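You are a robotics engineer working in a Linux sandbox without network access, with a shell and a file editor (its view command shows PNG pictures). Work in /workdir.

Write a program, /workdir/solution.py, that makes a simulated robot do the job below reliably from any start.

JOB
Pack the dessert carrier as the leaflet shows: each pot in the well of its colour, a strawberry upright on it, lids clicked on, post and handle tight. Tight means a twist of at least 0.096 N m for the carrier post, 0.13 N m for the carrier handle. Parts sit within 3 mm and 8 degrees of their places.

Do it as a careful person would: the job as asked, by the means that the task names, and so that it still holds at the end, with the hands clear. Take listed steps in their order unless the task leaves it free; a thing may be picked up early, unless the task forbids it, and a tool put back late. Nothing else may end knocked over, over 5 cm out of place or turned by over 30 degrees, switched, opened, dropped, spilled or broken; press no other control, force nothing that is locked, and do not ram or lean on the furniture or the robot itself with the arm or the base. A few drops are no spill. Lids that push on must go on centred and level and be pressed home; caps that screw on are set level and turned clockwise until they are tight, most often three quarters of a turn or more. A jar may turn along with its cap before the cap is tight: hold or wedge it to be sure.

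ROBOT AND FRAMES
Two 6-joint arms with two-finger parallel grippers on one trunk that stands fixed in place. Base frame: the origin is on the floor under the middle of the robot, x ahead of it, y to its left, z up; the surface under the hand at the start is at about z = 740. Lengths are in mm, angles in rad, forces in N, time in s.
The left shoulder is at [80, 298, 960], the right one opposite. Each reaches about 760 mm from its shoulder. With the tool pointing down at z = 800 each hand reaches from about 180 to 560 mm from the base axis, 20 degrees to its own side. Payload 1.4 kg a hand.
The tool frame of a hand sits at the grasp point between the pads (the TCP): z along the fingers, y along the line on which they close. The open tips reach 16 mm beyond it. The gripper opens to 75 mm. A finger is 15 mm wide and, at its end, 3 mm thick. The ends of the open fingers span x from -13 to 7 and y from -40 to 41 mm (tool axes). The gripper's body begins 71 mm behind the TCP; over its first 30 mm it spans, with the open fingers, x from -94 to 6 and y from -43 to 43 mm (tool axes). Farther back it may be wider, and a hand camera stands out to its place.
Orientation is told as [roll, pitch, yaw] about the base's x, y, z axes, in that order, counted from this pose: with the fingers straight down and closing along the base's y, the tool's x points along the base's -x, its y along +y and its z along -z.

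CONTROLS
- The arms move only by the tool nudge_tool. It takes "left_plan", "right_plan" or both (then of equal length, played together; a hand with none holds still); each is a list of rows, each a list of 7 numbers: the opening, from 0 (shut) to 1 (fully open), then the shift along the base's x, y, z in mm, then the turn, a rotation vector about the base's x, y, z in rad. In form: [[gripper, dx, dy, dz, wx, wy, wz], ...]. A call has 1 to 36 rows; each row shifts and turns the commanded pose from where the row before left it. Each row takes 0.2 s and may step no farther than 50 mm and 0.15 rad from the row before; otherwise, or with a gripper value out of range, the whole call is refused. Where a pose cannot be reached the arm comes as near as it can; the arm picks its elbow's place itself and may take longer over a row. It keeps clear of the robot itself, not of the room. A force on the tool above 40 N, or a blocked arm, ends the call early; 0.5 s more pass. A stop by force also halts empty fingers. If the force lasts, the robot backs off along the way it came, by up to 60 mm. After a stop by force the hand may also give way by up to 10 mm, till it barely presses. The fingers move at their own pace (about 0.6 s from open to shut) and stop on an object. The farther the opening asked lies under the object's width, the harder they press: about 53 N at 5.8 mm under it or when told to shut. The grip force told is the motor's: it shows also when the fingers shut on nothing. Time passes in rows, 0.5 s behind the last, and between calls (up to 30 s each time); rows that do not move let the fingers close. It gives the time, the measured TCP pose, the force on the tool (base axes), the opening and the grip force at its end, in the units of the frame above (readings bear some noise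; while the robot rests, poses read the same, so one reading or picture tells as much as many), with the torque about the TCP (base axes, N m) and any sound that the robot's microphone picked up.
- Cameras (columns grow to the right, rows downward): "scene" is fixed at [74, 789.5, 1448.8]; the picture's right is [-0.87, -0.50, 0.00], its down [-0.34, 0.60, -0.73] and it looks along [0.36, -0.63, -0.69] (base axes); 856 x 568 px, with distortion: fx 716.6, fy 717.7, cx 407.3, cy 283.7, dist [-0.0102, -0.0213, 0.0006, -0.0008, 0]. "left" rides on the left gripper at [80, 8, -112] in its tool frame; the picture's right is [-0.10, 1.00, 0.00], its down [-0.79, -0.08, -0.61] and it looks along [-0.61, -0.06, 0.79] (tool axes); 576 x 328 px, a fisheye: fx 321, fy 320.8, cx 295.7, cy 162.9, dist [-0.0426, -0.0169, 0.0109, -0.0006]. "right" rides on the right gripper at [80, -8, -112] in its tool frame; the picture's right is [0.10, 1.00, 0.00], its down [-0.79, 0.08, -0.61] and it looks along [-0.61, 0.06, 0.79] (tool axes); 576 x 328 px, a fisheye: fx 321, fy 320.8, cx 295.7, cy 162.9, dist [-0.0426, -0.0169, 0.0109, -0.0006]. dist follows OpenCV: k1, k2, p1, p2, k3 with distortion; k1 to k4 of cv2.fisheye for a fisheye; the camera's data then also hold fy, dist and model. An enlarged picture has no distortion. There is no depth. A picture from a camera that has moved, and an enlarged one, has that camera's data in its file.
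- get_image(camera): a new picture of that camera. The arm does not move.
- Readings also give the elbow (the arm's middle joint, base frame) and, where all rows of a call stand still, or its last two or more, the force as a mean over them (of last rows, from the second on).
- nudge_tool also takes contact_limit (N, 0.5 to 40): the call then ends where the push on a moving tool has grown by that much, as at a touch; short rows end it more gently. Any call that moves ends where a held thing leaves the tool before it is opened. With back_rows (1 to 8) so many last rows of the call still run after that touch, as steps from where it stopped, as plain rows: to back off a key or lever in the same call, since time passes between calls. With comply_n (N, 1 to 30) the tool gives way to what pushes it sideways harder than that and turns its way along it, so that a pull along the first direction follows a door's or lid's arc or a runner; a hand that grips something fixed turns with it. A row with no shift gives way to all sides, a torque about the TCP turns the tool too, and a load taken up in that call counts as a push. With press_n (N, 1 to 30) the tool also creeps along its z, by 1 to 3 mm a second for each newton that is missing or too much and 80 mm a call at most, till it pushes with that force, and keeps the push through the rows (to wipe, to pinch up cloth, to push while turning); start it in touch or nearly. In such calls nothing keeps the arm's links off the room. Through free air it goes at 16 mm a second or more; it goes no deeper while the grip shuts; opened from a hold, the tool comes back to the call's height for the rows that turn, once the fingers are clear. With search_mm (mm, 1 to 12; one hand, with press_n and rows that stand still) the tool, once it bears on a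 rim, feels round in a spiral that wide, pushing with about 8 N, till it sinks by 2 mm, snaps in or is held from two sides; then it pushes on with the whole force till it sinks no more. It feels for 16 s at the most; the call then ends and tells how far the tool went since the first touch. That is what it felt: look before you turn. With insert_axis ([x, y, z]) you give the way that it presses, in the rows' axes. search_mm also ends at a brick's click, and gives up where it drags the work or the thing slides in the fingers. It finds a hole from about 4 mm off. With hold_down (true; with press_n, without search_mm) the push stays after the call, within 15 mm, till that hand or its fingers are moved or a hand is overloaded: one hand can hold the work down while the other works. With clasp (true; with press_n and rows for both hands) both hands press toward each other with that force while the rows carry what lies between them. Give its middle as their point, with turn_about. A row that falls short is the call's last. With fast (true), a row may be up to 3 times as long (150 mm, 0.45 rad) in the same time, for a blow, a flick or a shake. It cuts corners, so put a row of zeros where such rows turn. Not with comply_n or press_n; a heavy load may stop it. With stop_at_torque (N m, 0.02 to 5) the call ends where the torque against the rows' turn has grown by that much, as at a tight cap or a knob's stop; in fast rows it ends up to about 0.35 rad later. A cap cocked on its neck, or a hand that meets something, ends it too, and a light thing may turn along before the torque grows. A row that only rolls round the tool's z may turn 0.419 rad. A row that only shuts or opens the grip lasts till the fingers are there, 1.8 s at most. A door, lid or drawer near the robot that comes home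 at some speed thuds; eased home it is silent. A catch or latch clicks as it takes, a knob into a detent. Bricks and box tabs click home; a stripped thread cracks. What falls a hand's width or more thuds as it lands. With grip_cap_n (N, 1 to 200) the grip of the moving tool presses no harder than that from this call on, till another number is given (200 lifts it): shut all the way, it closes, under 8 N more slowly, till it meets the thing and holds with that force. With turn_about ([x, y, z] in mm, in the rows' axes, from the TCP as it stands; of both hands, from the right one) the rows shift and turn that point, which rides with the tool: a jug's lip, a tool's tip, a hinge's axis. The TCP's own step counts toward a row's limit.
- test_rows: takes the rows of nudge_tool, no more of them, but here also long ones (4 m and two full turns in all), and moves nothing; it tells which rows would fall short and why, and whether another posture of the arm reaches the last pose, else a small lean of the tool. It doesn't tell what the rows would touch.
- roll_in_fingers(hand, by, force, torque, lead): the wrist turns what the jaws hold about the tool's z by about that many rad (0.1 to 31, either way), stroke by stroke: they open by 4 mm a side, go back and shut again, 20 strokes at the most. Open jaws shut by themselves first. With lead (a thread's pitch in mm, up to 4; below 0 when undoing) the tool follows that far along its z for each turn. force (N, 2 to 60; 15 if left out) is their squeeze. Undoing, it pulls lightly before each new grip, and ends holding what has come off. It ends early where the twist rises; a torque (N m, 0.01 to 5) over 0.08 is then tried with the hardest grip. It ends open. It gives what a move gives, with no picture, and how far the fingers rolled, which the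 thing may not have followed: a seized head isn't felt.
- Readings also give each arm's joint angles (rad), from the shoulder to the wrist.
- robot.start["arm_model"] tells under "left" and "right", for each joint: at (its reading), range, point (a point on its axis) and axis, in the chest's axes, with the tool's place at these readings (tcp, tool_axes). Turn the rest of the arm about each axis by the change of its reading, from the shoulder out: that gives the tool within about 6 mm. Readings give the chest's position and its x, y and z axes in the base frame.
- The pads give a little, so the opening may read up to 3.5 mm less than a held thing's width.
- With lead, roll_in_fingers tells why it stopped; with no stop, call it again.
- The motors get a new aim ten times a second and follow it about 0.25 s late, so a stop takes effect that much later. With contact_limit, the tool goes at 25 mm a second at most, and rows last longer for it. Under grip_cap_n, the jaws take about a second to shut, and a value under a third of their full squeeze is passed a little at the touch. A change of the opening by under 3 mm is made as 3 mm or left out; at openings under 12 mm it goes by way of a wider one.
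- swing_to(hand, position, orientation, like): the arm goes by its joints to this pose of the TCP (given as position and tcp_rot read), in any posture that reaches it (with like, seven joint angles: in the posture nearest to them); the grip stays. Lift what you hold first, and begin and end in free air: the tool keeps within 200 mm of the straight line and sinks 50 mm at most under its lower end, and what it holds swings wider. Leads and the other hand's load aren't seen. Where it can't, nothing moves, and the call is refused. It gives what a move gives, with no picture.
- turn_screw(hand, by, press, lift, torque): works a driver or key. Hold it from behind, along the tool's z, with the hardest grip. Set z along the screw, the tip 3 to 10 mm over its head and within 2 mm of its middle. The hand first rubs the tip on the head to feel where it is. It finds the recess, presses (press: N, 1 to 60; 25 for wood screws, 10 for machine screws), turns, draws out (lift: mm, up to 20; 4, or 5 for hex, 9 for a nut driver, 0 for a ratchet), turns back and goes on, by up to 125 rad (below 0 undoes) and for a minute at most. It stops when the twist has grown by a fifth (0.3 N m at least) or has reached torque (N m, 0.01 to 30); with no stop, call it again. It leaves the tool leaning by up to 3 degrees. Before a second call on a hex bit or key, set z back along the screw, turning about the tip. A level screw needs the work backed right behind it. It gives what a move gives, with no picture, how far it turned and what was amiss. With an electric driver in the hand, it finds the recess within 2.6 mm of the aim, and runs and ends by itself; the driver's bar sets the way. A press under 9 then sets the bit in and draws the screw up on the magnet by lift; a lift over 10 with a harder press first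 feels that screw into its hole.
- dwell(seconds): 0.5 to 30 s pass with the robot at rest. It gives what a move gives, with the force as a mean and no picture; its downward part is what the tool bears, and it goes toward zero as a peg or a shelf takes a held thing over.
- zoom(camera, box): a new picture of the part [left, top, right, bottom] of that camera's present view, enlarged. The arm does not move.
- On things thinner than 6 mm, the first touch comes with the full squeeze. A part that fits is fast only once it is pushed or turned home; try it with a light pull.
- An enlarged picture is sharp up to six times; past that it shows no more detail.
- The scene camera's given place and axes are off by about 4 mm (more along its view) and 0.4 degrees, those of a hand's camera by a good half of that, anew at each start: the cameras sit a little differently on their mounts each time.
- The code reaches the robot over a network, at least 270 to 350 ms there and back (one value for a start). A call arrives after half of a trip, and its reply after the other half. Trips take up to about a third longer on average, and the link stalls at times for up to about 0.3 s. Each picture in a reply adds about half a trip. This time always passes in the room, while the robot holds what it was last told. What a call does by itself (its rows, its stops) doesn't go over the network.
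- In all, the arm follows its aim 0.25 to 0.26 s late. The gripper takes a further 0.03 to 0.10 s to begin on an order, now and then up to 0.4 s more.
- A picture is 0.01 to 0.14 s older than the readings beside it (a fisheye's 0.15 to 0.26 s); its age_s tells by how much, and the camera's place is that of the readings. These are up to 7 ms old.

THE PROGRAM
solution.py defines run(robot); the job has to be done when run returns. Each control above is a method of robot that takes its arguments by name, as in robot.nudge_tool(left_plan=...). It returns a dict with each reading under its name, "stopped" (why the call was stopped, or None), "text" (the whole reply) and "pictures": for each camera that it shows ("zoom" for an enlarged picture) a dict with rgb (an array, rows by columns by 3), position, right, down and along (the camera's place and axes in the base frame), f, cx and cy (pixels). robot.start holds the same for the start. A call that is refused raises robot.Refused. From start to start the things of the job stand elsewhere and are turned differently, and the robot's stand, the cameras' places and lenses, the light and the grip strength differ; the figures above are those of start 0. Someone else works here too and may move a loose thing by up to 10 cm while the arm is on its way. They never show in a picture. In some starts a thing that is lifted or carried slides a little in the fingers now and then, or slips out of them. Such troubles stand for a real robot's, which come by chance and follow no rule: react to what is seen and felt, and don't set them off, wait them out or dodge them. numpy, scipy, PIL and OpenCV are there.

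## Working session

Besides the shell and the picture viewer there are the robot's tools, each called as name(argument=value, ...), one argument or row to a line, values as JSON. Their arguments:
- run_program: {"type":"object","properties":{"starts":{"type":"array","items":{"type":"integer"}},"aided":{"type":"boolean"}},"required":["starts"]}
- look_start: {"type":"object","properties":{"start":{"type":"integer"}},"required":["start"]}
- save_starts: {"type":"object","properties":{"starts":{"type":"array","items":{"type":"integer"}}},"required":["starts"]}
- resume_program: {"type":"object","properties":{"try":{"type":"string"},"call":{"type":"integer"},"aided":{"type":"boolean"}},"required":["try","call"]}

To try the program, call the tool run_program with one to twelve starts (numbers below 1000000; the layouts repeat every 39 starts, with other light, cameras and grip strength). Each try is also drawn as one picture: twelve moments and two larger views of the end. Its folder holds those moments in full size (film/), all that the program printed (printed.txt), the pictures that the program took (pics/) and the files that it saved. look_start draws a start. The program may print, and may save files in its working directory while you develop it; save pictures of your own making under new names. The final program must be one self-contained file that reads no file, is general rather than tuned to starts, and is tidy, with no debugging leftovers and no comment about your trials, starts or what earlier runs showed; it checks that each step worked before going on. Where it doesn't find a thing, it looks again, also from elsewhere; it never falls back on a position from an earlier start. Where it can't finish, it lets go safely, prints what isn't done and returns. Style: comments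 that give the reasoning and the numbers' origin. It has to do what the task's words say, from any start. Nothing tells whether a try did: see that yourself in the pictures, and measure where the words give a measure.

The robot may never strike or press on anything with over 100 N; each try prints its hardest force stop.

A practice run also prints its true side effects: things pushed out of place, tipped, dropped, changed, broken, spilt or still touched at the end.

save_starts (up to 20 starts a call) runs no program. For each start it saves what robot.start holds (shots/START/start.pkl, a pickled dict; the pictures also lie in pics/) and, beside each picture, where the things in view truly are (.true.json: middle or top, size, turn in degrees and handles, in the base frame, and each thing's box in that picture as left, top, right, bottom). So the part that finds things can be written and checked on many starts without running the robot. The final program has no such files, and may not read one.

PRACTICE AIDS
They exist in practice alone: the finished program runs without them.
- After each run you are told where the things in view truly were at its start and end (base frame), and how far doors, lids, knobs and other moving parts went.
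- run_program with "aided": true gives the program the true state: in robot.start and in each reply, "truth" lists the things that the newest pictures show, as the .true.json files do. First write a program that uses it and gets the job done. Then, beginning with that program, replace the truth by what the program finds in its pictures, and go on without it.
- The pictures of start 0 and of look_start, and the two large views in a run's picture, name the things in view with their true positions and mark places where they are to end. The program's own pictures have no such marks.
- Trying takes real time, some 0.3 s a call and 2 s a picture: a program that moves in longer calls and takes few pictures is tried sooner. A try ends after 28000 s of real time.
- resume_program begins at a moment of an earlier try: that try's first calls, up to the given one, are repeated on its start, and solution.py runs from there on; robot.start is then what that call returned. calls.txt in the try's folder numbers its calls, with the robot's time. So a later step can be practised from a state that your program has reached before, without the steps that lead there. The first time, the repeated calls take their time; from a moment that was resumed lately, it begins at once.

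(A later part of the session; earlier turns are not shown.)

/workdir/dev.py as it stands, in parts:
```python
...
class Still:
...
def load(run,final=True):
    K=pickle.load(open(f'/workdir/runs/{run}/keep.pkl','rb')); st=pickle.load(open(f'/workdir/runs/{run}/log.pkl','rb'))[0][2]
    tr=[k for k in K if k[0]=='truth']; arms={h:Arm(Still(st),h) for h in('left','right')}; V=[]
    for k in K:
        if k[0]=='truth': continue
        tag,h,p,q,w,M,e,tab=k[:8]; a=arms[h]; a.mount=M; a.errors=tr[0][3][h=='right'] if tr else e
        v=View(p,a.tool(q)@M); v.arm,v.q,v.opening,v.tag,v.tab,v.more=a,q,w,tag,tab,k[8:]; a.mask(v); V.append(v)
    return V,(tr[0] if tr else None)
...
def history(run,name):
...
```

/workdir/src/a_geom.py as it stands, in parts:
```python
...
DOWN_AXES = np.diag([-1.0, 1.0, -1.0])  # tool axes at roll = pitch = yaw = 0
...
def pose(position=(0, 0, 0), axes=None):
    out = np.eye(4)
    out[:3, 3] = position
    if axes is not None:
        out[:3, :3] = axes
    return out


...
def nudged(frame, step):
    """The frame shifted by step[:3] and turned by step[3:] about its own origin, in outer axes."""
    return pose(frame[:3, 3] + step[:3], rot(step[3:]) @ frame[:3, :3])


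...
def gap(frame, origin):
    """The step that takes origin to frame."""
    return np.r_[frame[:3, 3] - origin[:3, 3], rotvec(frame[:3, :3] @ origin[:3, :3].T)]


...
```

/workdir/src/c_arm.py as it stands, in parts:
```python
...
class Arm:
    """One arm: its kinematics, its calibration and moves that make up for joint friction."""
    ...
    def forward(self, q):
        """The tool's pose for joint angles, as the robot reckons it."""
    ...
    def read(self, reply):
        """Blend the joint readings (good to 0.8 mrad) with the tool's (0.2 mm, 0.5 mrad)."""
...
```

```bash
cd /workdir && cat src/g_job.py src/h_run.py
```

```text
# ------------------------------------------------------------------- the job

class Fitting(NamedTuple):
    """How a part goes on, in mm: its seat's height in the base's frame, and heights above that seat."""
    seat: float
    clear: float   # to pass over what it goes onto
    entry: float   # where it meets the rim of its hole
    within: float  # how exactly it has to be aimed there
    slack: float = 3.0  # how far from its seat it may be seen afterwards


FITTINGS = {POST: Fitting(PLATE_TOP, 12, 12, 0.7), PACK: Fitting(PLATE_TOP, 121, POST_SHOULDER, 1.0),
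            **dict.fromkeys(POTS.values(), Fitting(PLATE_TOP, 12.3, 9.4, 1.5)),
            BERRY: Fitting(PLATE_TOP + FLUFF_TOP, 8.5, 0, 0.9, 2.2), LID: Fitting(PLATE_TOP + 51, 31, 9, 0.8),
            DISC: Fitting(106.3, 29, 29, 0.7, 7), HANDLE: Fitting(124.3, 12, 12, 0.7)}
# N m: half as much again as the job asks, since the joints' friction blurs the reading.
TWIST = {POST: 0.17, HANDLE: 0.2}
# rad a row. A stop comes a row late: on the smooth post the pads slip, but the handle has to be turned slowly.
TURN_STEP = {POST: 0.088, HANDLE: 0.035}
LEAST_TURN = 6 * np.pi  # both threads run for four turns: what sticks much sooner is cocked, not tight
BASE_WEIGHT = 7.5  # N


def strokes(costs):
    """From the costs of the poses at YAWS: the cost and the angle of the best clockwise stroke from each."""
    worst = np.maximum.accumulate([np.roll(costs, k, axis=-1) for k in range(19)])[1:]
    scores = np.moveaxis(worst, 0, -1) + 0.3 * np.arange(17, -1, -1)
    return scores.min(-1), YAWS[scores.argmin(-1) + 1]


class Packer(Hands):
    """The steps of the leaflet."""

    def sweeping(self, shift):
        """The ground that the base sweeps on a shift."""
        centre, *plan = column(self.base.solids()[0])
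        return [(centre + share * shift, *plan) for share in np.linspace(0, 1, 8)]

    def base_site(self):
        """The shift that brings the base within easy reach of both arms, and the things that lie in its way."""
        plate, light = column(self.base.solids()[0]), self.light_things()
        taken = ~self.table_top() & (norm(GRID - plate[0]) < 420) & (beside(GRID, plate) > 14)
        for thing in light:
            taken &= norm(GRID - thing.frame[:2, 3]) > thing.kind.radius + 16
        points = np.vstack([[thing.frame[:2, 3] for thing in light] or np.zeros((0, 2)), GRID[taken]])
        needed = np.r_[[thing.kind.radius + 12 for thing in light], np.full(taken.sum(), 6)]
        needed = np.minimum(needed, beside(points, plate) - 2)  # what is close already may stay so
        best = np.inf, None
        for shift in sorted(around(240)[::3, ::3].reshape(-1, 2), key=norm):
            reach = np.array([norm(plate[0] + shift - arm.root[:2]) for arm in self.arms])
            # Beyond 470 mm an arm can't give the handle half a turn; each thing moved is some risk.
            cost = ((np.maximum(reach - 450, 0) / 60) ** 2).sum() + 20 * (reach.min() > 470) + 1.5 * shift.any() + norm(shift) / 200
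            if cost < best[0]:
                met = np.min([beside(points, one) for one in self.sweeping(shift)], 0) < needed
                if not met[len(light):].any() and cost + 1.5 * met.sum() < best[0]:
                    best = cost + 1.5 * met.sum(), (shift, list(itertools.compress(light, met)))
        say("site", round(best[0], 1), plate[0], best[1][0], [t.kind.name for t in best[1][1]])  # DEV
        return best[1]

    def draw_base_near(self):
        """If the base stands too far off, clear its way and carry it by its stud, just off the table."""
        self.empty_hands()
        shapes = grasps(GRIPS[BASE], YAWS)
        for _ in range(4):
            shift, in_way = self.base_site()
            if not shift.any():
                return
            goal = shifted(self.base.frame, [*shift, 0])
            for thing in in_way:
                self.put_down(self.fetch(thing.kind, chosen=thing), avoid=self.sweeping(shift))
            costs = np.array([self.rate_pick(arm, self.base, self.base.frame @ shapes)
                              + self.rate(arm, goal @ shapes, OPEN / 2, self.columns([self.base]), lambda t: [backed(t, 60)])
                              for arm in self.arms])
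            arm, shape = self.choose(costs + LEAN_COSTS[:, None], shapes, self.base)
            if self.take(arm, self.base, shape):
                self.note_lifted(self.base)
                start, end = arm.tool(), shifted(arm.tool(), [*shift, 0])
                stations = [start, raised(start, 10), raised(end, 10), end]
                path = np.vstack([arm.q, arm.q, *(arm.line(*leg) for leg in itertools.pairwise(stations))])
                path = np.vstack([path, path[-1], path[-1]])
                borne = np.minimum(np.arange(len(path)), np.arange(len(path))[::-1]).clip(0, 3) / 3
                bear = [arm.push(q, -BASE_WEIGHT * share, self.base.hold[:3, 3]) for q, share in zip(path, borne)]
                done = arm.follow(path, False, bear)
                say("carried", done, gap(arm.tool(), end) * DEG, arm.force, arm.width)  # DEV
                self.let_go(arm, 70)
                self.move_base(upright(*self.base.frame[:2, 3], yaw=yaw_of(self.base.frame)))
                self.sight_base(arm.look())
                if norm(gap(self.base.frame, goal)[:2]) < 15:
                    return
        raise Trouble("the carrier base could not be brought within reach")

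    def rate_seat(self, arm, kind, seat, tools):
        """The cost of putting a part on its seat from each of some poses, and of its first turn if it has a thread."""
        costs = self.rate_put(arm, kind, self.base.frame @ seat, tools, FITTINGS[kind].clear)
        return strokes(costs)[0] if kind in TWIST else costs

    def uses(self, kind, seat):
        tools = self.base.frame @ seat @ grasps(GRIPS[kind], YAWS)
        return np.array([self.rate_seat(arm, kind, seat, tools).min(1) for arm in self.arms])

    def best_turn(self, arm, kind, seat, tools):
        """Which of the poses at YAWS is best for putting a part on its seat."""
        # Most of the base is in view when the camera looks inward over the well.
        costs = self.rate_seat(arm, kind, seat, tools) - 0.01 * (tools[:, :3, 0] @ self.base.frame[:3, :3] @ (seat[:3, 3] * [1, 1, 0]))
        say("put", round(costs.min(), 1), costs.argmin())  # DEV
        if costs.min() > BLOCKED - 1:
            raise Trouble(f"the place of the {kind.name} is out of reach")
        return costs.argmin()

    def sight_under(self, view, thing):
        """The base's pose for the work with a part; the disc hides it, so there the sighting before has to do."""
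        return self.base.latest if thing.kind is DISC else self.sight_base(view, thing)

    def present(self, arm, seat):
        """Bring the held part over its seat and measure both; gives the pose to put it in."""
        thing, target = arm.held, self.base.frame @ seat
        tools = self.put_poses(thing, target)
        k = self.best_turn(arm, thing.kind, seat, tools)
        hover = raised(tools[k], FITTINGS[thing.kind].clear + 16)
        self.travel(arm, hover if thing.kind is DISC else self.overlooking(arm, hover, target))
        self.check_hold(arm)
        view = arm.look()
        self.sight_held(view)
        target = self.sight_under(view, thing) @ seat @ upright(0, 0, 0, YAWS[k])
        hover = raised(target @ inv(thing.hold), FITTINGS[thing.kind].clear + 14)
        if norm(gap(hover, arm.tool())[:2]) > 4:
            self.move(arm, hover, 25)
        return target

    def rehearse(self, kind, seat, uses):
        """Sight the base with an empty hand from where the part will be put on; that arm alone is then fit for it."""
        part = self.search(kind)[0]
        picks = [self.rate_pick(arm, part, part.frame @ grasps(GRIPS[kind], YAWS)).min(1).clip(0, 4) for arm in self.arms]
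        k, lean = np.unravel_index((uses + picks + LEAN_COSTS).argmin(), uses.shape)
        arm, tools = self.arms[k], self.base.frame @ seat @ grasps(GRIPS[kind], YAWS)[lean]
        self.use(arm)
        arm.opening = OPEN
        hover = raised(tools[self.best_turn(arm, kind, seat, tools)], FITTINGS[kind].clear + 16)
        self.travel(arm, self.overlooking(arm, hover, self.base.frame))
        self.sight_base(arm.look())
        uses[1 - k] = BLOCKED

    def overlooking(self, arm, tool, target):
        """The pose drawn back toward its camera's side until the camera sees the base under the target."""
        foot, back = np.r_[target[:2, 3], TABLE + PLATE_TOP], tool[:3, 0] * [1, 1, 0]
        for _ in range(10):
            _, down, along = apply(inv(tool @ arm.mount), foot)
            further = shifted(tool, 10 * back / norm(back))
            if down / along > -0.33 or not self.roomy(arm, further, 12):
                break
            tool = further
        return tool

    def release(self, arm, seat):
        """Let go of a part at its seat, and see that it has come to rest there."""
        thing = self.let_go(arm, 60)
        thing.seat = seat @ upright(0, 0, 0, yaw_of(thing.frame) - yaw_of(self.base.frame))
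        thing.frame = self.base.frame @ thing.seat
        self.packed.append(thing)
        if thing.kind in TWIST:
            return
        view = arm.look()
        base = self.sight_under(view, thing)
        thing.frame = base @ thing.seat
        fit = self.sight(view, thing, (3, 2, 0.01, 0))
        miss = gap(inv(base) @ fit.frame, thing.seat)
        say("CHECK", thing.kind.name, round(fit.support, 2), fit.count, miss * DEG)  # DEV
        keep("check " + thing.kind.name, view, fit.frame, fit.seen)  # DEV
        if fit.support < 0.3:
            self.packed.remove(thing)
            raise Trouble(f"the {thing.kind.name} has not stayed in its place")
        if norm(miss[:2]) > FITTINGS[thing.kind].slack or miss[2] > 5:
            thing.seat = shifted(thing.seat, miss[:3])
            self.move_base(self.base.frame)
            raise Trouble(f"the {thing.kind.name} is not well in its place")

    def put_in(self, kind, at=(0, 0)):
        """Put a part on its seat: the one in hand or askew there from a try before, or else one from the table."""
        fitting = FITTINGS[kind]
        seat = pose((*at[:2], fitting.seat))
        arm = self.empty_hands(but=kind)
        if arm is None:
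            askew = next((one for one in self.packed if one.kind is kind and norm((one.seat - seat)[:2, 3]) < 30), None)
            uses = self.uses(kind, seat)
            if kind is DISC and not askew:
                self.rehearse(kind, seat, uses)
            arm = self.fetch(kind, uses, askew)
        target = self.present(arm, seat)
        arm.snapped = False
        self.lower(arm, target, fitting.entry, fitting.within)
        if kind is LID:
            self.click(arm, target)
        if kind in TWIST:
            self.start_thread(arm, target)
        self.release(arm, seat)

    def click(self, arm, target):
        """Press a lid home, which takes about 12 N. On its pot it no longer bends, so it can be gripped firmly."""
        point = arm.held.hold[:3, 3]
        arm.grip(0, 25)
        for force in (6, 9, 12, 15, 18, 22):
            if not arm.snapped and self.height_over(arm, target) > -6:
                q = arm.dipped(point, apply(arm.tool(), point)[2] - 1)
                arm.follow([q, q], False, arm.push(q, force, point))
                say("press", force, gap(arm.tool() @ arm.held.hold, target) * DEG, arm.force, arm.width, arm.snapped)  # DEV
        if not arm.snapped:
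            raise Trouble("the lid does not click on")

    def turn(self, arm, target, push):
        """Turn the held part clockwise as far as the arm goes; gives the angle at which it came tight, if it did."""
        thing = arm.held
        now = arm.tool() @ thing.hold
        target = pose((*target[:2, 3], now[2, 3] - 0.3), target[:3, :3]) @ upright(0, 0, 0, yaw_of(now) - yaw_of(target))
        angle = strokes(self.rate(arm, self.put_poses(thing, target), GRIPS[thing.kind].width + 9, self.columns([thing]),
                                  lambda t: [backed(t, 25), backed(t, 60)]))[1][0]
        path = arm.solve(self.put_poses(thing, target, -np.linspace(0, angle, int(angle / TURN_STEP[thing.kind]) + 2)[1:]))
        done = arm.follow(path, False, [arm.push(q, push, thing.hold[:3, 3]) for q in path], stop_at_torque=TWIST[thing.kind])
        say("turn", round(np.degrees(angle)), done, gap(arm.tool() @ thing.hold, target) * DEG, arm.force, arm.torque, arm.width, arm.reply[arm.name + "_torque"], (arm.command - arm.q) * 1e3)  # DEV
        turned = abs(gap(arm.tool() @ thing.hold, target)[5])
        thing.turned += turned
        return np.inf if done else turned

    def start_thread(self, arm, target):
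        arm.held.turned = 0.0
        self.turn(arm, target, 4)
        before = self.height_over(arm, target)
        point = arm.held.hold[:3, 3]
        arm.follow([arm.dipped(point, target[2, 3] + before + 7)] * 2, False)
        say("pull", round(before, 1), round(self.height_over(arm, target), 1), arm.force)  # DEV
        if self.height_over(arm, target) > before + 4.5:
            raise Trouble(f"the {arm.held.kind.name} has not caught its thread")

    def tighten(self, kind):
        """Turn a part on, stroke by stroke, until it has come tight and a fresh stroke finds it so at once."""
        self.empty_hands()
        thing = next(one for one in self.packed if one.kind is kind)
        shapes, angles = grasps(GRIPS[kind], YAWS), [np.inf]
        for _ in range(24):
            costs = np.array([strokes(self.rate_pick(arm, thing, thing.frame @ shapes))[0] for arm in self.arms])
            arm, shape = self.choose(costs + LEAN_COSTS[:, None] + BLOCKED * ~np.isin(YAWS, GRIPS[kind].yaws), shapes, thing)
            if self.take(arm, thing, shape):
                angles.append(self.turn(arm, thing.frame, 3))
                self.let_go(arm, 40)
                thing.seat = pose(thing.seat[:3, 3]) @ upright(0, 0, 0, yaw_of(thing.frame) - yaw_of(self.base.frame))
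                self.move_base(self.base.frame)
                if angles[-2] < np.inf and angles[-1] < 0.45 and thing.turned > LEAST_TURN:
                    return
        raise Trouble(f"the {kind.name} does not come tight")

    def stand_handle(self):
        """The handle lies on its side. One hand holds it up by its bar's end, and the other takes it from the top."""
        giver = self.fetch(LAID_HANDLE)
        taker = self.arms[giver is self.arms[0]]
        self.sight_held(giver.look())
        hold = giver.held.hold @ HANDLE_LYING
        # The taker's fingers widen away from its camera, so the camera goes to the giver's end of the bar.
        shape = grasp(GRIPS[HANDLE], np.pi * (inv(hold)[0, 3] > 0), 0.0)
        meeting = self.meeting({giver: inv(hold), taker: shape})
        self.travel(giver, meeting @ inv(hold))
        self.check_hold(giver)
        handle = Thing(HANDLE, giver.tool() @ hold, 0)
        taker.opening = GRIPS[HANDLE].opening
        self.travel(taker, backed(handle.frame @ shape, 140))
        self.move(taker, backed(handle.frame @ shape, LOOK_BACK), 25)
        fingers = placed(hand_screens(giver.width), giver.tool())
        view = taker.look()
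        fit = locate(view, HANDLE, handle.frame, (4, 4, 0.02, 0.02), (14, 8, 4, 2), fingers)
        say("offer", round(fit.support, 2), fit.count, fit.x * DEG)  # DEV
        keep("offer", view, fit.frame, fit.seen)  # DEV
        handle.frame = fit.frame
        if not self.reach_for(taker, handle, shape, (2, 2, 0.01, 0.02), fingers):
            raise Trouble("the handle could not be passed from hand to hand")
        self.kinds = KINDS + [HANDLE]
        self.let_go(giver, 110)
        self.park(giver)
        uses = self.uses(HANDLE, pose(UP * FITTINGS[HANDLE].seat))
        say("uses", uses)  # DEV
        if uses[self.arms.index(taker), LEANS == 0] > uses.min() + 2:
            self.put_down(taker, self.arms[uses.min(1).argmin()])

    def put_handle_on(self):
        if self.wanted(HANDLE) and self.search(HANDLE, LAID_HANDLE)[0].kind is LAID_HANDLE:
            self.stand_handle()
        self.put_in(HANDLE)

    def meeting(self, shapes):
        """A pose in the air that both arms can hold, each from its own side."""
        axes = np.array([rot(yaw * UP) @ rot([roll, 0, 0]) @ rot([0, pitch, 0]) for yaw in YAWS[::2]
                         for roll in np.arange(-1.2, 1.3, 0.3) for pitch in (-0.5, -0.25, 0, 0.25, 0.5)])
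        frames = np.array([pose((x, y, z), one) for x in (300, 360, 420) for y in (-80, 0, 80) for z in (950, 1000) for one in axes])
        room, apart = np.inf, 0
        for arm, shape in shapes.items():
            for back in (0, 140):
                room = np.minimum(room, arm.room(arm.solve(backed(frames @ shape, back))))
            apart = apart - arm.side * (frames @ shape @ pose(-TCP_FROM_WRIST))[:, 1, 3]
        score = 2.5 * np.minimum(room, 0.3) + np.minimum(apart - 200, 0) / 300 + 0.1 * frames[:, 2, 2]
        for k in np.argsort(-score)[:200]:
            if room[k] > 0 and all(self.roomy(arm, frames[k] @ shape, 29) for arm, shape in shapes.items()):
                say("meeting", frames[k], room[k], apart[k])  # DEV
                return frames[k]
        raise Trouble("the hands can't meet")

    def steps(self):
        """The leaflet's steps in their order, each with what it is to bring about."""
        def in_well(kind, colour):
            return lambda: self.put_in(kind, self.well(colour))

        return [("find the parts", self.survey),
                ("bring the base within reach", self.draw_base_near),
                ("put the post on", lambda: self.put_in(POST)),
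                ("tighten the post", lambda: self.tighten(POST)),
                ("put the cool pack over the post", lambda: self.put_in(PACK)),
                *((f"put the {colour} pot in its well", in_well(POTS[colour], colour)) for colour in FLAVOURS),
                *((f"put a strawberry on the {colour} pot", in_well(BERRY, colour)) for colour in FLAVOURS),
                *((f"click a lid onto the {colour} pot", in_well(LID, colour)) for colour in FLAVOURS),
                ("put the keeper disc on", lambda: self.put_in(DISC)),
                ("put the handle on", self.put_handle_on),
                ("tighten the handle", lambda: self.tighten(HANDLE)),
                ("draw the hands back", lambda: self.park(*self.arms))]

    def withdraw(self, keep_hold):
        """Get the hands clear after a step has failed; a part in hand is kept, or set down on the table."""
        for arm in self.arms:
            if arm.held and arm.width < GRIPS[arm.held.kind].width - 7:
                arm.held = None
            if arm.held and arm.held in (self.base, *self.packed):
                self.let_go(arm)
            if arm.tool()[2, 3] < 950:
                self.move(arm, arm.above(arm.tool(), 960), 14)
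        for arm in self.arms:
            if arm.held and (not keep_hold or arm.held.kind in (DISC, LAID_HANDLE)):  # the disc would hide the base
                self.put_down(arm)

    def attempt(self, step):
        """Do a step, with a fresh look at everything before each new try; gives the last trouble if it fails."""
        trouble = None
        for tried in range(TRIES):
            try:
                if tried:
                    self.withdraw(keep_hold=tried % 2)
                if tried and self.base:
                    self.resurvey()
                step()
                return None
            except (Trouble, self.robot.Refused) as error:
                trouble = error
                say("TROUBLE", error)  # DEV
                print("T", len(LOG.L), error)  # DEV
        return trouble


TRIES = 5


def run(robot):
    packer = Packer(robot)
    steps = packer.steps()
    steps = dev_steps(packer, steps)  # DEV
    for index, (_, step) in enumerate(steps):
        trouble = packer.attempt(step)
        checkpoint(packer, _)  # DEV
        if trouble:
            try:
                packer.withdraw(keep_hold=False)
                packer.park(*packer.arms)
            except (Trouble, robot.Refused) as error:
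                print(f"The hands could not be drawn back: {error}.")
            print(f"Stopped because {trouble}. Not done: {'; '.join(name for name, _ in steps[index:])}.")
            return
    print("The carrier is packed.")
```

```bash
cd /workdir && cat dev.py; echo ------; cat modes.py; echo ------; cat log_tail.py; echo -----; cat mk.sh lg.sh; cat t_sl2.py; echo ----; cat t_bp2.py
```

```text
import glob,pickle,time,json,os,sys
exec(''.join(open(f).read() for f in sorted(glob.glob('/workdir/src/*.py'))))
np.set_printoptions(linewidth=200,suppress=True,precision=2)
COL=dict(table=(170,140,110),white=(255,255,255),black=(0,0,0),grey=(110,110,110),yellow=(0,255,255),pink=(200,150,255),purple=(200,0,160),brown=(20,60,120),red=(0,0,255),blue=(255,60,0),wood=(90,170,210),green=(80,200,80),floor=(0,120,255))
def classimg(v): return sum(v.classes[k][...,None]*np.array(c) /255 for k,c in COL.items()).astype(np.uint8)
def big(v,z=2): return cv2.resize(v.picture['rgb'][...,::-1].copy(),None,fx=z,fy=z,interpolation=cv2.INTER_CUBIC)
def dots(im,uv,z,col,r=12):
    for a in uv:
        if np.isfinite(a).all() and abs(a).max()<5000: cv2.circle(im,tuple(int(t) for t in((a+.5)*z-.5)*16),r,col,-1,cv2.LINE_AA,4)
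def draw(f,z=2,k=0,im=None):
    v,fr=f.place(f.x)[k][:2]; im=big(v,z) if im is None else im
    for i,P,uv,n,c in f.seen:
        if i==k: dots(im,uv,z,(0,0,255),14); dots(im,v.pixels(apply(fr,P)),z,(0,255,0))
    return im
def sheet(ims,cols,path='/workdir/v/a.png'):
    h=max(i.shape[0] for i in ims); w=max(i.shape[1] for i in ims); ims=[np.pad(i,((0,h-i.shape[0]),(0,w-i.shape[1]),(0,0))) for i in ims]
    ims+=[ims[0]*0]*(-len(ims)%cols); cv2.imwrite(path,np.vstack([np.hstack(ims[i:i+cols]) for i in range(0,len(ims),cols)]))
class Still:
    class Refused(Exception): pass
    def __init__(s,st): s.start=st
    def get_image(s,camera): return s.start
def start(s): return pickle.load(open(f'/workdir/shots/{s}/start.pkl','rb'))
DEG=np.array([1,1,1,57.3,57.3,57.3])
def load(run,final=True):
    K=pickle.load(open(f'/workdir/runs/{run}/keep.pkl','rb')); st=pickle.load(open(f'/workdir/runs/{run}/log.pkl','rb'))[0][2]
    tr=[k for k in K if k[0]=='truth']; arms={h:Arm(Still(st),h) for h in('left','right')}; V=[]
    for k in K:
        if k[0]=='truth': continue
        tag,h,p,q,w,M,e,tab=k[:8]; a=arms[h]; a.mount=M; a.errors=tr[0][3][h=='right'] if tr else e
        v=View(p,a.tool(q)@M); v.arm,v.q,v.opening,v.tag,v.tab,v.more=a,q,w,tag,tab,k[8:]; a.mask(v); V.append(v)
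    return V,(tr[0] if tr else None)
def crop(v,P,r=70,z=3,im=None):
    u=v.project(np.array(P)).astype(int); im=big(v,z) if im is None else im; im=np.pad(im,((r*z*2,)*2,(r*z*2,)*2,(0,0))); u=u.clip(0,[575,327])
    return im[(u[1]+r)*z:(u[1]+3*r)*z,(u[0]+r)*z:(u[0]+3*r)*z]
def tagxy(v): return eval(v.tag[v.tag.index('['):])

def history(run,name):
    L=pickle.load(open(f'/workdir/runs/{run}/log.pkl','rb')); a=Arm(Still(L[0][2]),name); C=a.forward(a.q); H=[]
    for i,(n,k,r) in enumerate(L):
        if n=='swing_to' and k['hand']==name: C=pose(k['position'],Rotation.from_euler('xyz',k['orientation']).as_matrix()@DOWN_AXES)
        if n=='nudge_tool' and name+'_plan' in k:
            rows=[]
            for row in k[name+'_plan']: C=nudged(C,np.array(row[1:])); rows.append(a.backward(C))
            a.read(r); H.append((i,np.array(rows),a.q.copy(),a.width,a.force,a.torque))
    return a,H
def world(run,n):
    g=dict(globals()); L=pickle.load(open(f'/workdir/runs/{run}/log.pkl','rb'))
    KK=[BASE,POST,PACK,*POTS.values(),BERRY,LID,DISC,LAID_HANDLE,HANDLE]+[k for k in list(globals().values()) if isinstance(k,Kind)]
    class U(pickle.Unpickler):
        def persistent_load(s,p): return {'robot':lambda:Still(L[0][2]),'kind':lambda:KK[p[1]],'cls':lambda:globals()[p[1]],'none':lambda:None}[p[0]]()
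    return U(open(f'/workdir/runs/{run}/ck_{n}.pkl','rb')).load()
def say(*a): pass
def keep(*a): pass
def show(W): print([(t.kind.name[:4],*map(int,t.frame[:3,3]),t.trust) for t in W.sighted])
------
import dv,sys
M=eval(sys.argv[1]); T=int(sys.argv[2]) if len(sys.argv)>2 else 2; R=sys.argv[3] if len(sys.argv)>3 else ''
open('/workdir/ex12.py','w').write(f'''

TRIES={T}; RESUME='/workdir/runs/{R}'
MODES={[(dv.start(s)['right_position']+dv.start(s)['left_position'],m) for s,m in M.items()]!r}
def dev_steps(W,S):
    p=np.r_[W.robot.start.get('right_position',[0]*3),W.robot.start.get('left_position',[0]*3)]; mode=next((m for q,m in MODES if norm(p-q)<8),'all')
    if hasattr(W,'dev_last'): S=S[[n for n,_ in S].index(W.dev_last)+1:]; mode=MODES[0][1] if MODES else 'all'
    pick={{'lid':lambda n:'find' in n or 'yellow' in n or 'brown' in n,'handle':lambda n:not any(w in n for w in('pot','pack')),'base':lambda n:any(w in n for w in('find','base','post')),'all':lambda n:True,'fruit':lambda n:'find' in n or 'pot' in n,'find':lambda n:'find' in n}}[mode]
    return [s for s in S if pick(s[0]) or 'back' in s[0]]
''')
------


import pickle as _pk, time as _tm, traceback as _tb
np.set_printoptions(linewidth=200,suppress=True,precision=2)
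class _Log:
    def __init__(s,r): s._r=r; s.start=r.start; s.Refused=r.Refused; s.L=[('start',{},r.start)]; s.f=open('dev.txt','w')
    def __getattr__(s,n):
        f=getattr(s._r,n)
        def g(**k):
            r=f(**k); s.L.append((n,k,r))
            if r.get('stopped'): s.say('STOPPED',n,r['stopped'])
            if r.get('heard'): s.say('SOUND',r['heard'])
            if 'short by' in r.get('text',''): s.say('SHORT',r['text'][r['text'].index('short by')-90:][:120])
            return r
        return g
    def say(s,*a): print(len(s.L)-1,*a,file=s.f,flush=True)
DEG=np.array([1,1,1,57.3,57.3,57.3])
def keep(tag,v,*more): KEEP.append((f'{len(LOG.L)-1} '+tag,v.arm.name,v.picture,v.q,v.opening,v.arm.mount.copy(),v.arm.errors.copy(),v.arm.table,*more))
_run=run
def run(robot):
    global say,KEEP,LOG
    L=LOG=_Log(robot); say=L.say; KEEP=[]; t=_tm.time()
    if RESUME.endswith('.pkl'):
        def init(s,r):
            s.__dict__.update(restore(RESUME).__dict__)
            for a in s.arms: a.snapped=False; a.aimed=getattr(a,'aimed',a.forward(a.command))
        Packer.__init__=init
    try: _run(L)
    except Exception: say(_tb.format_exc()); print(_tb.format_exc()[-700:])
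    finally:
        _pk.dump(L.L,open('log.pkl','wb')); _pk.dump(KEEP,open('keep.pkl','wb')); print('real',round(_tm.time()-t),'cpu',round(_tm.process_time()),'calls',len(L.L))

import copyreg as _cr, os as _os
class _P(_pk.Pickler):
    def persistent_id(s,o):
        if o is LOG: return ('robot',)
        if isinstance(o,Kind): return ('kind',_KINDS.index(o))
        if isinstance(o,type) and o.__name__ in globals() and globals()[o.__name__] is o and o.__module__==Kind.__module__: return ('cls',o.__name__)
        if isinstance(o,View): return ('none',)
class _U(_pk.Unpickler):
    def persistent_load(s,p): return {'robot':lambda:LOG,'kind':lambda:_KINDS[p[1]],'cls':lambda:globals()[p[1]],'none':lambda:None}[p[0]]()
_KINDS=[BASE,POST,PACK,*POTS.values(),BERRY,LID,DISC,LAID_HANDLE,HANDLE]+[k for k in list(globals().values()) if isinstance(k,Kind)]
def checkpoint(W,tag):
    say('CKPT',tag,LOG.L[-1][2].get('t')); W.dev_last=tag
    with open(f'ck_{len(LOG.L)-1}.pkl','wb') as f: _P(f).dump(W)
def restore(path): return _U(open(path,'rb')).load()
-----
#!/bin/sh
cat src/*.py "$@" log_tail.py > solution.py && python3 -m py_compile solution.py && wc -l solution.py
#!/bin/sh
# lg.sh run pattern [width]
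grep -E "$2" runs/$1/dev.txt | sed 's/  */ /g; s/\[ /[/g; s/ \]/]/g' | cut -c1-${3:-150}
exec(open('dev.py').read())
def fit_held(view,kind,first,spread=(2.5,0.6,2.5,0.01,0.05,0.01)):
    to=inv(view.arm.mount)
    f=Fit(lambda x:[(view,to@nudged(pose(),x)@first,kind.bodies,kind.own_screens)],np.zeros(6),spread)
    f.frame=nudged(pose(),f.x)@first; return f
t0=time.time()
for run in sys.argv[1:]:
    V,_=load(run)
    for v in V:
        if ' held ' not in v.tag: continue
        K=[k for k in [*KINDS,HANDLE] if v.tag.endswith(k.name)]; hold=v.more[0]; v.classify(v.tab)
        K=max(K,key=lambda k:fit_held(v,k,hold).count)
        f0=fit_held(v,K,hold); down=v.arm.tool(v.q)[:3,:3].T@-UP; down[1]=0
        F=[(fit_held(v,K,nudged(pose(),np.r_[down*d,0,a,0])@hold),d,a) for d in(0,4,8,12) for a in(0,-.14,.14,-.28,.28)]
        f,d,a=max(F,key=lambda f:f[0].count)
        if f.count>f0.count*1.25 or f0.support<.45:
            ch=f.frame@inv(hold); print(run,v.tag,f'{f0.support:.2f}->{f.support:.2f}',f0.count,f.count,d,a,ch[:3,3].round(1),np.degrees(rotvec(ch[:3,:3])).round(1),down.round(2))
print(time.time()-t0)
----
exec(open('dev.py').read()); import dv
D=[]
for run in ('019_start58','019_start67','019_start46','019_start43','016_start8','016_start33'):
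    V,_=load(run); TT=[t for t in dv.truth(int(run.split('start')[1])%39) if t['name']=='small strawberry']
    for v in V:
        t=v.tag.split(' ',1)[1]
        if t in('near strawberry','hover strawberry') or t[:5]=='hover' and t[-3:] in('pot','ack'):
            v.classify(v.tab)
            for s,fr in BERRY.spot(v,.6):
                b=min(TT,key=lambda b:norm(fr[:2,3]-b['centre'][:2]))
                if norm(fr[:2,3]-b['centre'][:2])<14 and norm(fr[:3,3]-v.frame[:3,3])<260:
                    D.append([v,upright(*fr[:2,3],b['centre'][2]-15,np.radians(b['yaw']))])
            v.classes={k:v.classes[k] for k in('red','black')}
print(len(D))
Z=np.array([0,3,7,12,18,24,28,30.]); C=np.zeros((8,5)); C[:,0]=[9.5,12,13.3,13.5,12,8.3,4.5,1.5]
def pts(C):
    c,s=np.cos(RING),np.sin(RING); r=C[:,:1]+C[:,3:4]*np.cos(2*RING)+C[:,4:]*np.sin(2*RING)
    return np.stack([r*c+C[:,1:2],r*s+C[:,2:3],0*r+Z[:,None]],-1).reshape(-1,3)
for it in range(14):
    K=Kind('b',1,14,30,[Body(pts(C),('red',),count=40)],None); F=[locate(v,K,fr,(5,1.0,.005,0),(7,5,4) if it<5 else (6,3,2)) for v,fr in D]; A=[];b=[]
    for f,(v,fr) in zip(F,D):
        T=inv(v.frame)@f.frame
        for i,P,uv,n,c in f.seen:
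            if len(P)<10: continue
            u=v.pixels(apply(T,P)); m=((u-uv)*n).sum(1); Wt=np.array([np.interp(P[:,2],Z,e) for e in np.eye(len(Z))]).T
            d=P[:,:2]-Wt@C[:,1:3]; th=np.arctan2(d[:,1],d[:,0]); rad=np.c_[np.cos(th),np.sin(th),0*th]
            S=lambda e:((v.pixels(apply(T,P+e))-u)*n).sum(1); w=1/(1+(m/2.5)**2); sr=S(rad)
            J=(Wt[:,:,None]*np.c_[sr,S([1,0,0]),S([0,1,0]),sr*np.cos(2*th),sr*np.sin(2*th)][:,None]).reshape(len(P),-1)*w[:,None]
            B=np.c_[S([1,0,0]),S([0,1,0])]*w[:,None]; Pj=np.eye(len(P))-B@np.linalg.pinv(B)
            A.append(Pj@J); b.append(Pj@(-m*w))
    A=np.vstack(A); b=np.concatenate(b); C+=np.linalg.solve(A.T@A+8*np.eye(40),A.T@b).reshape(8,5)
    p=pts(C); C[:,1:3]-=(p.max(0)+p.min(0))[:2]/2
    if it%4==1: print(np.percentile([f.support for f in F],[0,20,50]).round(2))
print(np.c_[Z,C].round(1),np.ptp(pts(C),axis=0)); np.save('berryC.npy',C)
```

```bash
cd /workdir && cp -r src src_bak16 && cat > t_drift.py <<'EOF'
exec(open('dev.py').read())
for run in sys.argv[1:]:
  L=pickle.load(open(f'/workdir/runs/{run}/log.pkl','rb'))
  for name in('left','right'):
    for dec in (4,3):
        a=Arm(Still(L[0][2]),name); C=a.forward(a.q); H=[]; ns=0
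        for i,(n,k,r) in enumerate(L):
            if n=='swing_to' and k['hand']==name: C=pose(k['position'],Rotation.from_euler('xyz',k['orientation']).as_matrix()@DOWN_AXES); ns+=1
            if n=='nudge_tool' and name+'_plan' in k:
                for row in k[name+'_plan']: C=nudged(C,np.r_[row[1:4],np.round(row[4:],dec)])
                a.read(r); 
                if not r['stopped']: H.append(gap(C,a.forward(a.q)))
        H=np.array(H)*[1,1,1,1e3,1e3,1e3]
        print(run,name,dec,ns,len(H),' | '.join(' '.join(f'{x:.0f}' for x in np.median(h,0)) for h in np.array_split(H,5)))
EOF
python3 t_drift.py 019_start58 019_start67 019_start46; sed -n 20,24p runs/019_start58/calls.txt | cut -c1-400
```

```text
019_start58 left 4 17 588 1 -0 0 -4 -1 -0 | 1 -0 1 -1 -3 -1 | -0 -0 -2 3 1 -1 | 1 -0 1 -4 -4 -0 | 1 -0 1 -4 -4 1
019_start58 left 3 17 588 1 -0 0 1 0 2 | 1 -0 1 5 -11 5 | -0 -0 -2 4 -6 5 | 1 -0 1 -3 -4 -1 | 1 -0 1 -2 -4 -1
019_start58 right 4 0 116 1 0 -0 -1 -4 1 | -3 2 1 2 7 6 | -1 2 1 4 6 6 | -3 2 -2 5 10 5 | -1 1 2 5 -2 5
019_start58 right 3 0 116 1 0 -0 -0 -6 5 | -3 2 1 1 5 14 | -1 2 1 7 8 19 | -3 2 -2 3 16 17 | -1 1 2 9 -2 15
019_start67 left 4 2 393 1 -0 1 -1 -2 0 | 2 -1 2 -4 -6 0 | 2 -0 1 -1 -7 0 | 1 1 -1 2 2 -0 | -4 1 3 0 7 2
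019_start67 left 3 2 393 1 -0 1 -1 -2 2 | 2 -1 2 -4 -4 7 | 2 -0 1 2 -4 7 | 1 1 -1 0 -0 14 | -4 1 3 3 4 14
019_start67 right 4 3 112 1 0 0 -0 -1 1 | 1 2 1 9 -2 1 | -1 -0 -5 2 7 1 | 0 -0 0 -1 1 2 | -1 -0 -0 -6 7 3
019_start67 right 3 3 112 1 0 0 -2 -6 -1 | 1 2 1 7 -6 -1 | -1 -0 -5 -2 5 -1 | 0 -0 0 -4 -2 1 | -1 -0 -0 -6 6 3
019_start46 left 4 2 343 0 0 -0 -2 0 -3 | 1 -0 1 -1 -4 -2 | 2 -1 2 -2 -6 0 | 1 -1 1 -3 -5 2 | 0 -1 -0 1 0 1
019_start46 left 3 2 343 0 0 -0 -0 4 12 | 1 -0 1 -3 -3 9 | 2 -1 2 -9 -12 -1 | 1 -1 1 -11 -10 3 | 0 -1 -0 -11 -1 10
019_start46 right 4 0 135 -1 0 -0 -2 -0 0 | -1 2 1 7 4 2 | -1 1 -1 -1 3 3 | 1 1 3 4 -5 3 | -1 2 2 4 10 7
019_start46 right 3 0 135 -1 0 -0 -2 2 -1 | -1 2 1 15 0 -5 | -1 1 -1 9 -1 -4 | 1 1 3 5 -16 -1 | -1 2 2 -5 -3 5
20 41.6 s get_image
21 44.7 s nudge_tool
22 45.0 s get_image
23 48.3 s nudge_tool
24 48.6 s get_image
```

```bash
cd /workdir && for s in 58 67 46 43 40; do echo == $s; ./lg.sh 019_start$s ' grip |TROUBLE|SHORT|SOUND' 110 | grep -vE 'grip (post|handle) 1[5-9]' | head -40; done
```

```text
== 58
184 grip cool pack 52.9 31.1 1.0 [0.73 0.68 0.24 -0.17 0. 0.05]
206 grip yellow pot 53.2 15.9 0.3 [-0.24 0.19 -0.43 -0.15 0.31 0.14]
225 grip pink pot 53.2 15.9 -1.2 [0.19 -0.56 0.24 -0.12 -0.39 0.15]
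246 grip purple pot 53.2 15.6 -0.5 [-0.05 -0.18 -0.74 0.12 -0.08 0.15]
266 grip brown pot 53.2 15.7 0.5 [0.19 0.77 0.06 -0.16 0.02 0.21]
293 grip strawberry 27.3 3.1 1.9 [-1.45 0.24 -0.28 -0.46 -0.49 0.27]
317 grip strawberry 24.8 7.1 -1.6 [-0.52 -1.23 -1.07 -0.04 0.14 -0.19]
340 grip strawberry 27.3 2.8 -1.2 [-0.21 -0.41 0.42 -0.2 -0.09 0.12]
367 grip strawberry 27.0 4.0 -0.6 [0.82 -0.47 -1.12 -0.12 -0.65 -0.06]
390 grip lid 58.3 5.4 0.6 [-0.19 1.2 -0.71 0.01 -0.02 0.1]
410 SOUND snap
423 grip lid 57.8 4.3 0.7 [0.43 -0.61 0.92 0.02 0.14 -0.11]
438 SOUND snap
454 grip lid 59.4 2.7 0.3 [0.04 1.19 -0.77 0.14 -0.05 0.32]
469 SOUND snap
488 grip lid 58.1 3.9 0.0 [0.67 1.11 -2.07 -0.17 0.16 -0.21]
501 SOUND snap
518 grip keeper disc 30.5 36.2 2.2 [-0.85 0.44 -0.97 -0.65 -0.54 -0.04]
574 grip handle 20.5 36.3 -1.5 [-0.26 -1.34 1.38 -0.34 -0.67 -0.17]
596 grip handle 20.5 36.7 -1.1 [0.74 -0.79 -0.55 -0.24 0.01 0.28]
609 grip handle 20.5 36.3 -0.8 [-0.04 -0.81 1.7 -0.18 -0.09 -0.]
624 grip handle 20.5 36.1 -1.4 [0.05 1.19 -0.52 -0.22 0.36 0.04]
637 grip handle 20.5 36.8 -0.4 [-0.42 0. 1.56 -0.1 -0.14 0.14]
651 grip handle 20.5 36.4 -1.2 [0.44 1.12 0.53 0.28 -0.06 0.11]
666 grip handle 20.5 35.9 -0.9 [-0.85 0.8 -0.54 0.32 0.51 0.36]
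679 grip handle 20.5 35.9 -1.3 [-0.9 0.86 0.8 -0.03 0.01 0.23]
692 grip handle 20.5 36.9 -0.3 [-0.5 0.13 -1.15 -0.12 0.07 0.2]
706 grip handle 20.5 36.7 -0.6 [0.92 0.57 1.3 0.07 -0.25 0.3]
719 grip handle 20.5 36.1 -0.2 [-0.29 0.57 0.15 0.08 -0.03 -0.13]
733 grip handle 20.5 36.5 -1.0 [0.28 0.18 -0.5 0.01 0.01 -0.05]
748 grip handle 20.5 36.4 -1.1 [0.54 -0.52 0.09 -0.33 0.26 0.27]
762 grip handle 20.5 37.0 -0.7 [0.19 0.7 -0.24 0.42 0.12 -0.18]
775 grip handle 20.5 37.0 -1.0 [0.98 -0.03 1.11 0.07 -0.16 -0.02]
788 grip handle 20.5 36.4 -1.1 [-0.54 -0.56 0.55 0.01 0.11 -0.13]
801 grip handle 20.5 36.8 -0.2 [-0.33 -0.85 1.65 -0.14 -0.09 -0.19]
830 grip handle 20.5 36.7 -1.2 [-0.24 0.74 0.47 -0.12 0.49 0.13]
844 grip handle 20.5 36.5 -0.6 [-0.01 0.75 -1.34 -0.29 -0.08 -0.06]
== 67
58 grip base 7.0 51.0 0.1 [-0.67 1.16 -1.03 0.6 -0.06 -0.05]
216 grip cool pack 52.8 29.0 -0.6 [0.6 -0.73 0.15 0.21 0.09 -0.01]
238 grip yellow pot 53.3 19.0 -0.4 [-0.94 0.13 -0.79 -0.04 0.19 -0.14]
258 grip pink pot 53.0 19.5 -1.3 [-0.7 -0.37 -0.18 -0.01 0.12 -0.19]
279 grip purple pot 53.3 19.6 0.1 [0.1 0.39 -1. -0.49 -0.04 0.18]
298 grip brown pot 53.3 19.5 -0.6 [1.24 -0.46 -0.47 -0.16 0.03 0.05]
320 grip strawberry 27.4 4.7 0.4 [0.29 0.01 1.19 -0.05 -0.2 0.01]
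343 grip strawberry 24.0 5.3 1.0 [-0.55 0.07 -0.85 -0.28 0.37 0.02]
364 grip strawberry 25.7 6.5 -1.1 [-1.31 -0.49 -0.46 0.21 0.24 0.14]
390 grip strawberry 25.2 5.3 1.1 [-0.39 0.62 1.39 -0.2 0.08 -0.02]
412 grip lid 59.3 3.6 2.0 [-1.34 0.31 -1.07 -0.05 -0.14 0.24]
425 SOUND snap
441 grip lid 59.3 3.2 0.9 [0.6 -1.02 0.7 -0.12 -0.04 0.12]
454 SOUND snap
472 grip lid 58.1 4.5 0.1 [-0.04 -0.02 -0.71 -0.21 0.41 -0.23]
501 SOUND snap
516 grip lid 58.1 4.9 0.9 [-0.95 0.71 -1.49 0.16 0.14 0.25]
518 SOUND thud, thud, thud
519 TROUBLE the right arm was stopped on its way: stopped in row 8 (right hand): the held thing left the tool;
601 SHORT roached as far as the arm can: row 14 (row 14: joint 4 at its end (1 is at the shoulder); short by 3
602 TROUBLE the right arm was stopped on its way: None
683 SHORT roached as far as the arm can: row 14 (row 14: joint 4 at its end (1 is at the shoulder); short by 6
684 TROUBLE the right arm was stopped on its way: None
== 46
200 grip cool pack 53.1 29.0 0.8 [0.65 0.51 -0.65 0.19 -0.18 -0.01]
223 grip yellow pot 53.4 17.7 0.5 [-0.62 0.05 -0.27 -0.53 0.34 0.24]
250 grip pink pot 53.4 17.0 0.7 [-0.05 0.7 -1.31 0.42 -0.15 0.37]
270 grip purple pot 53.1 17.5 -0.5 [0.25 -0.23 -0.11 0.01 0.12 0.25]
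290 grip brown pot 53.4 16.1 1.3 [0.77 1.22 0.64 0.12 -0.44 0.2]
310 grip strawberry 26.7 2.7 0.6 [-0.68 0.03 -0.23 -0.15 0.12 0.08]
335 grip strawberry 24.3 6.9 0.5 [0.84 -0.46 0.03 0.31 -0.46 -0.18]
356 grip strawberry 24.3 5.5 0.4 [-0.13 0.26 -0.47 0.21 -0.2 0.29]
383 grip strawberry 27.0 4.2 1.7 [0.47 0.98 -0.44 -0.1 -0.21 -0.06]
406 grip lid 59.1 3.0 1.4 [-0.96 -0.02 -0.16 -0.07 0.39 0.3]
422 SOUND snap
437 grip lid 58.2 5.1 -1.0 [-0.58 -0.11 -0.44 0.02 0.04 -0.03]
451 SOUND snap
463 grip lid 58.2 5.3 0.0 [0.98 -0.01 0.45 0.04 -0.01 -0.13]
477 SOUND snap
491 grip lid 57.6 8.0 1.3 [-0.61 0.46 0.23 0.03 0.12 0.13]
503 SOUND snap
517 grip keeper disc 30.6 35.5 1.9 [-0.21 1.44 -1.22 0.07 -0.14 0.04]
543 TROUBLE the handle could not be picked up
587 TROUBLE the handle could not be picked up
631 TROUBLE the handle could not be picked up
== 43
211 grip cool pack 0.0 30.9 0.5 [-3.89 0.71 -6.73 0.19 -0.76 0.59]
222 grip cool pack 53.3 26.3 0.8 [-0.42 0.76 0.04 -0.09 0.06 0.18]
225 TROUBLE the carrier base is not where it was
256 TROUBLE the carrier base is not where it was
305 grip cool pack 53.3 25.9 1.0 [0.39 0.79 0.57 0.7 -0.49 0.38]
326 grip yellow pot 53.3 16.4 -0.0 [0.46 0.37 1.15 0.11 -0.27 0.17]
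350 grip pink pot 53.3 15.8 1.5 [0.92 0.68 -0.53 -0.51 -0.51 -0.06]
374 grip purple pot 52.9 16.7 1.9 [0.19 1.44 -0.91 -0.38 -0.27 -0.11]
425 TROUBLE the brown pot could not be picked up
536 TROUBLE the brown pot could not be picked up
609 TROUBLE the brown pot could not be picked up
== 40
400 TROUBLE the post could not be picked up
783 TROUBLE the post could not be picked up
1166 TROUBLE the post could not be picked up
```

```bash
cd /workdir && cat > t_far.py <<'EOF'
exec(open('dev.py').read())
run,name,a0,a1=sys.argv[1],sys.argv[2],int(sys.argv[3]),int(sys.argv[4])
a,H=history(run,name)
for i,rows,q,w,f,t in H:
    if a0<=i<=a1: print(i,len(rows),'q',q.round(3),'lag',((rows[-1]-q)*1e3).round(0),'cart',(gap(a.forward(rows[-1]),a.forward(q))*[1,1,1,1e3,1e3,1e3]).round(0),'pos',a.forward(q)[:3,3].round(0),w,f)
EOF
./lg.sh 019_start43 '^(20[0-9]|21[0-9]|22[0-5]) ' 140 | grep -v ' base '; python3 t_far.py 019_start43 left 200 224; python3 t_far.py 019_start43 right 200 224
```

```text
200 travel left 0 -4.0 [621.52 220.46 878.39]
202 hover cool pack [-2.34 0.61 0.55 0. 0.01 -0.]
204 near 0.56 40 [-0.12 0.81 -1.51 -0.02 0. -0.]
211 grip cool pack 0.0 30.9 0.5 [-3.89 0.71 -6.73 0.19 -0.76 0.59]
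213 plan cool pack [734.65 201.49 739.04] 4.9 0 0.89 35
213 travel left 0 -4.0 [619.11 221.89 877.43]
215 hover cool pack [2.09 0.24 2.49 0.03 0.01 -0.]
217 near 0.64 47 [-0.85 3.66 -0.07 -0.05 0. -0.]
222 grip cool pack 53.3 26.3 0.8 [-0.42 0.76 0.04 -0.09 0.06 0.18]
223 put 0.0 33
223 travel left 865 -4.0 [366.9 -15.78 961.02]
225 held cool pack 0.58 40 [0.46 0.12 -0.44 -0.15 0.49 0.18] [0.58 0.29 0.93 0.5 1.26 0.46]
225 travel left 0 -4.0 [250. 300. 1020.]
201 16 q [ 0.15  0.91  0.97  0.69  1.56 -0.06] lag [  5.  14.   4. -29.  -3.  -9.] cart [  4.  -4.  -6.   1. -12. -15.] pos [626. 214. 881.] 74.9 [-3.77  0.63 -0.27]
203 10 q [ 0.15  1.14  0.92  0.16  1.56 -0.05] lag [  7.  11.  14. -30.  -3.  10.] cart [ -1.  -6.  -8. -11.  -2.  -3.] pos [723. 198. 832.] 74.9 [-2.91  0.88  0.26]
205 7 q [ 0.15  1.27  0.71  0.24  1.56 -0.05] lag [ 2. 16.  4. -1. 11. -6.] cart [ -3.   1. -13.  14.  18.   2.] pos [738. 197. 814.] 74.9 [-4.5   0.45  0.59]
206 5 q [ 0.15  1.28  0.69  0.25  1.55 -0.05] lag [  1.   9.  24. -10.  -3.  -0.] cart [ -5.  -1. -14.   2.  24.  -4.] pos [738. 196. 812.] 74.9 [-3.88  0.48  0.51]
207 5 q [ 0.15  1.29  0.64  0.27  1.55 -0.05] lag [  2. -15.  51. -16.  11.   1.] cart [-6.  1. -8.  9. 18.  7.] pos [743. 196. 825.] 74.9 [ 1.24 -0.24  0.18]
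208 7 q [ 0.15  1.31  0.62  0.29  1.55 -0.05] lag [ 0.  9. 23. -0. -6.  0.] cart [ -6.  -0. -15.   1.  32.  -5.] pos [741. 195. 816.] 74.9 [-3.41  0.43  0.4 ]
209 6 q [ 0.15  1.32  0.6   0.32  1.55 -0.05] lag [ 1.  6. 28. -9. 11.  0.] cart [ -5.   2. -14.  10.  23.   8.] pos [740. 196. 816.] 74.9 [-3.23  0.39  0.45]
210 1 q [ 0.15  1.31  0.56  0.32  1.55 -0.05] lag [ -0.  -7.  39. -17.   1.  -1.] cart [-4.  1. -8.  3. 14.  1.] pos [747. 194. 833.] 74.9 [-1.3 -0.3 -0.2]
211 1 q [ 0.15  1.31  0.56  0.33  1.55 -0.05] lag [ -0.  -7.  48. -25.   2.   0.] cart [ -4.   1. -11.   4.  16.   2.] pos [747. 194. 836.] 0.0 [-0.63  0.19  0.36]
212 1 q [ 0.15  1.31  0.56  0.33  1.55 -0.05] lag [ -0.  -8.  48. -25.   2.   0.] cart [ -4.   1. -11.   4.  16.   2.] pos [747. 194. 836.] 74.9 [ 0.45 -0.18  0.18]
213 11 q [ 0.15  0.9   1.    0.67  1.57 -0.06] lag [ -4. -43.  24.   1.  13. -11.] cart [ -2.   5.  15.  14. -19.   3.] pos [625. 217. 876.] 74.9 [ 2.48 -0.71 -0.07]
214 7 q [ 0.15  0.9   1.    0.67  1.57 -0.06] lag [  3. -46.  29.  -1.  13. -10.] cart [ -3.   1.  16.  13. -21.  -4.] pos [624. 215. 877.] 74.9 [ 2.48 -0.43 -0.35]
216 10 q [ 0.15  1.14  0.92  0.17  1.55 -0.05] lag [ -1.  18.  -2. -28.   3.  11.] cart [  3.   0.  -6.  -9. -11.  10.] pos [722. 201. 831.] 74.9 [-3.89  0.45  0.57]
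218 7 q [ 0.15  1.27  0.71  0.23  1.56 -0.06] lag [-4. 18. -4. 11. 13. -7.] cart [ -3.   6. -12.  17.  23.  10.] pos [740. 199. 816.] 74.9 [-4.45  0.93  0.45]
219 5 q [ 0.15  1.28  0.7   0.24  1.56 -0.05] lag [ 0. 14.  8.  6. 13. -1.] cart [ -5.   3. -14.  13.  27.  10.] pos [738. 199. 811.] 74.9 [-3.64  0.55  0.32]
220 1 q [ 0.15  1.28  0.7   0.24  1.55 -0.05] lag [  1. -13.   7. -14.   4.  -0.] cart [  3.  -0.   8.  -0. -20.   2.] pos [738. 199. 812.] 74.9 [0.  0.2 0.7]
221 1 q [ 0.15  1.28  0.7   0.24  1.55 -0.05] lag [  1. -13.   9. -15.   4.  -0.] cart [  2.  -0.   7.  -0. -19.   2.] pos [738. 199. 813.] 53.3 [-0.73 -0.15 -0.23]
222 1 q [ 0.15  1.28  0.7   0.24  1.55 -0.05] lag [  1. -13.   9. -15.   4.  -0.] cart [  2.  -0.   7.  -0. -19.   2.] pos [738. 199. 813.] 53.3 [ 1.74 -0.55  0.  ]
223 7 q [ 0.15  1.26  0.63  0.37  1.55 -0.06] lag [ -0. -63.   6. -23.   2.   1.] cart [ 10.  -1.  43. -12. -79.   3.] pos [733. 199. 835.] 53.3 [-0.08 -0.2  -2.79]
224 18 q [0.84 0.1  2.04 0.12 1.67 0.05] lag [ 10. -36.  10. -36.  18.  14.] cart [  1.  -4.  17. -47. -42.  12.] pos [367. -20. 954.] 53.3 [ 1.48 -1.04 -0.99]
200 25 q [-0.47  0.04  1.65  1.51  1.56  0.02] lag [ -8. -14.   7.  10. -10.  13.] cart [ -4.   2.   2.   9.  -1. -22.] pos [ 259. -398. 1018.] 28.8 [ 1.31 -0.46  0.59]
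```

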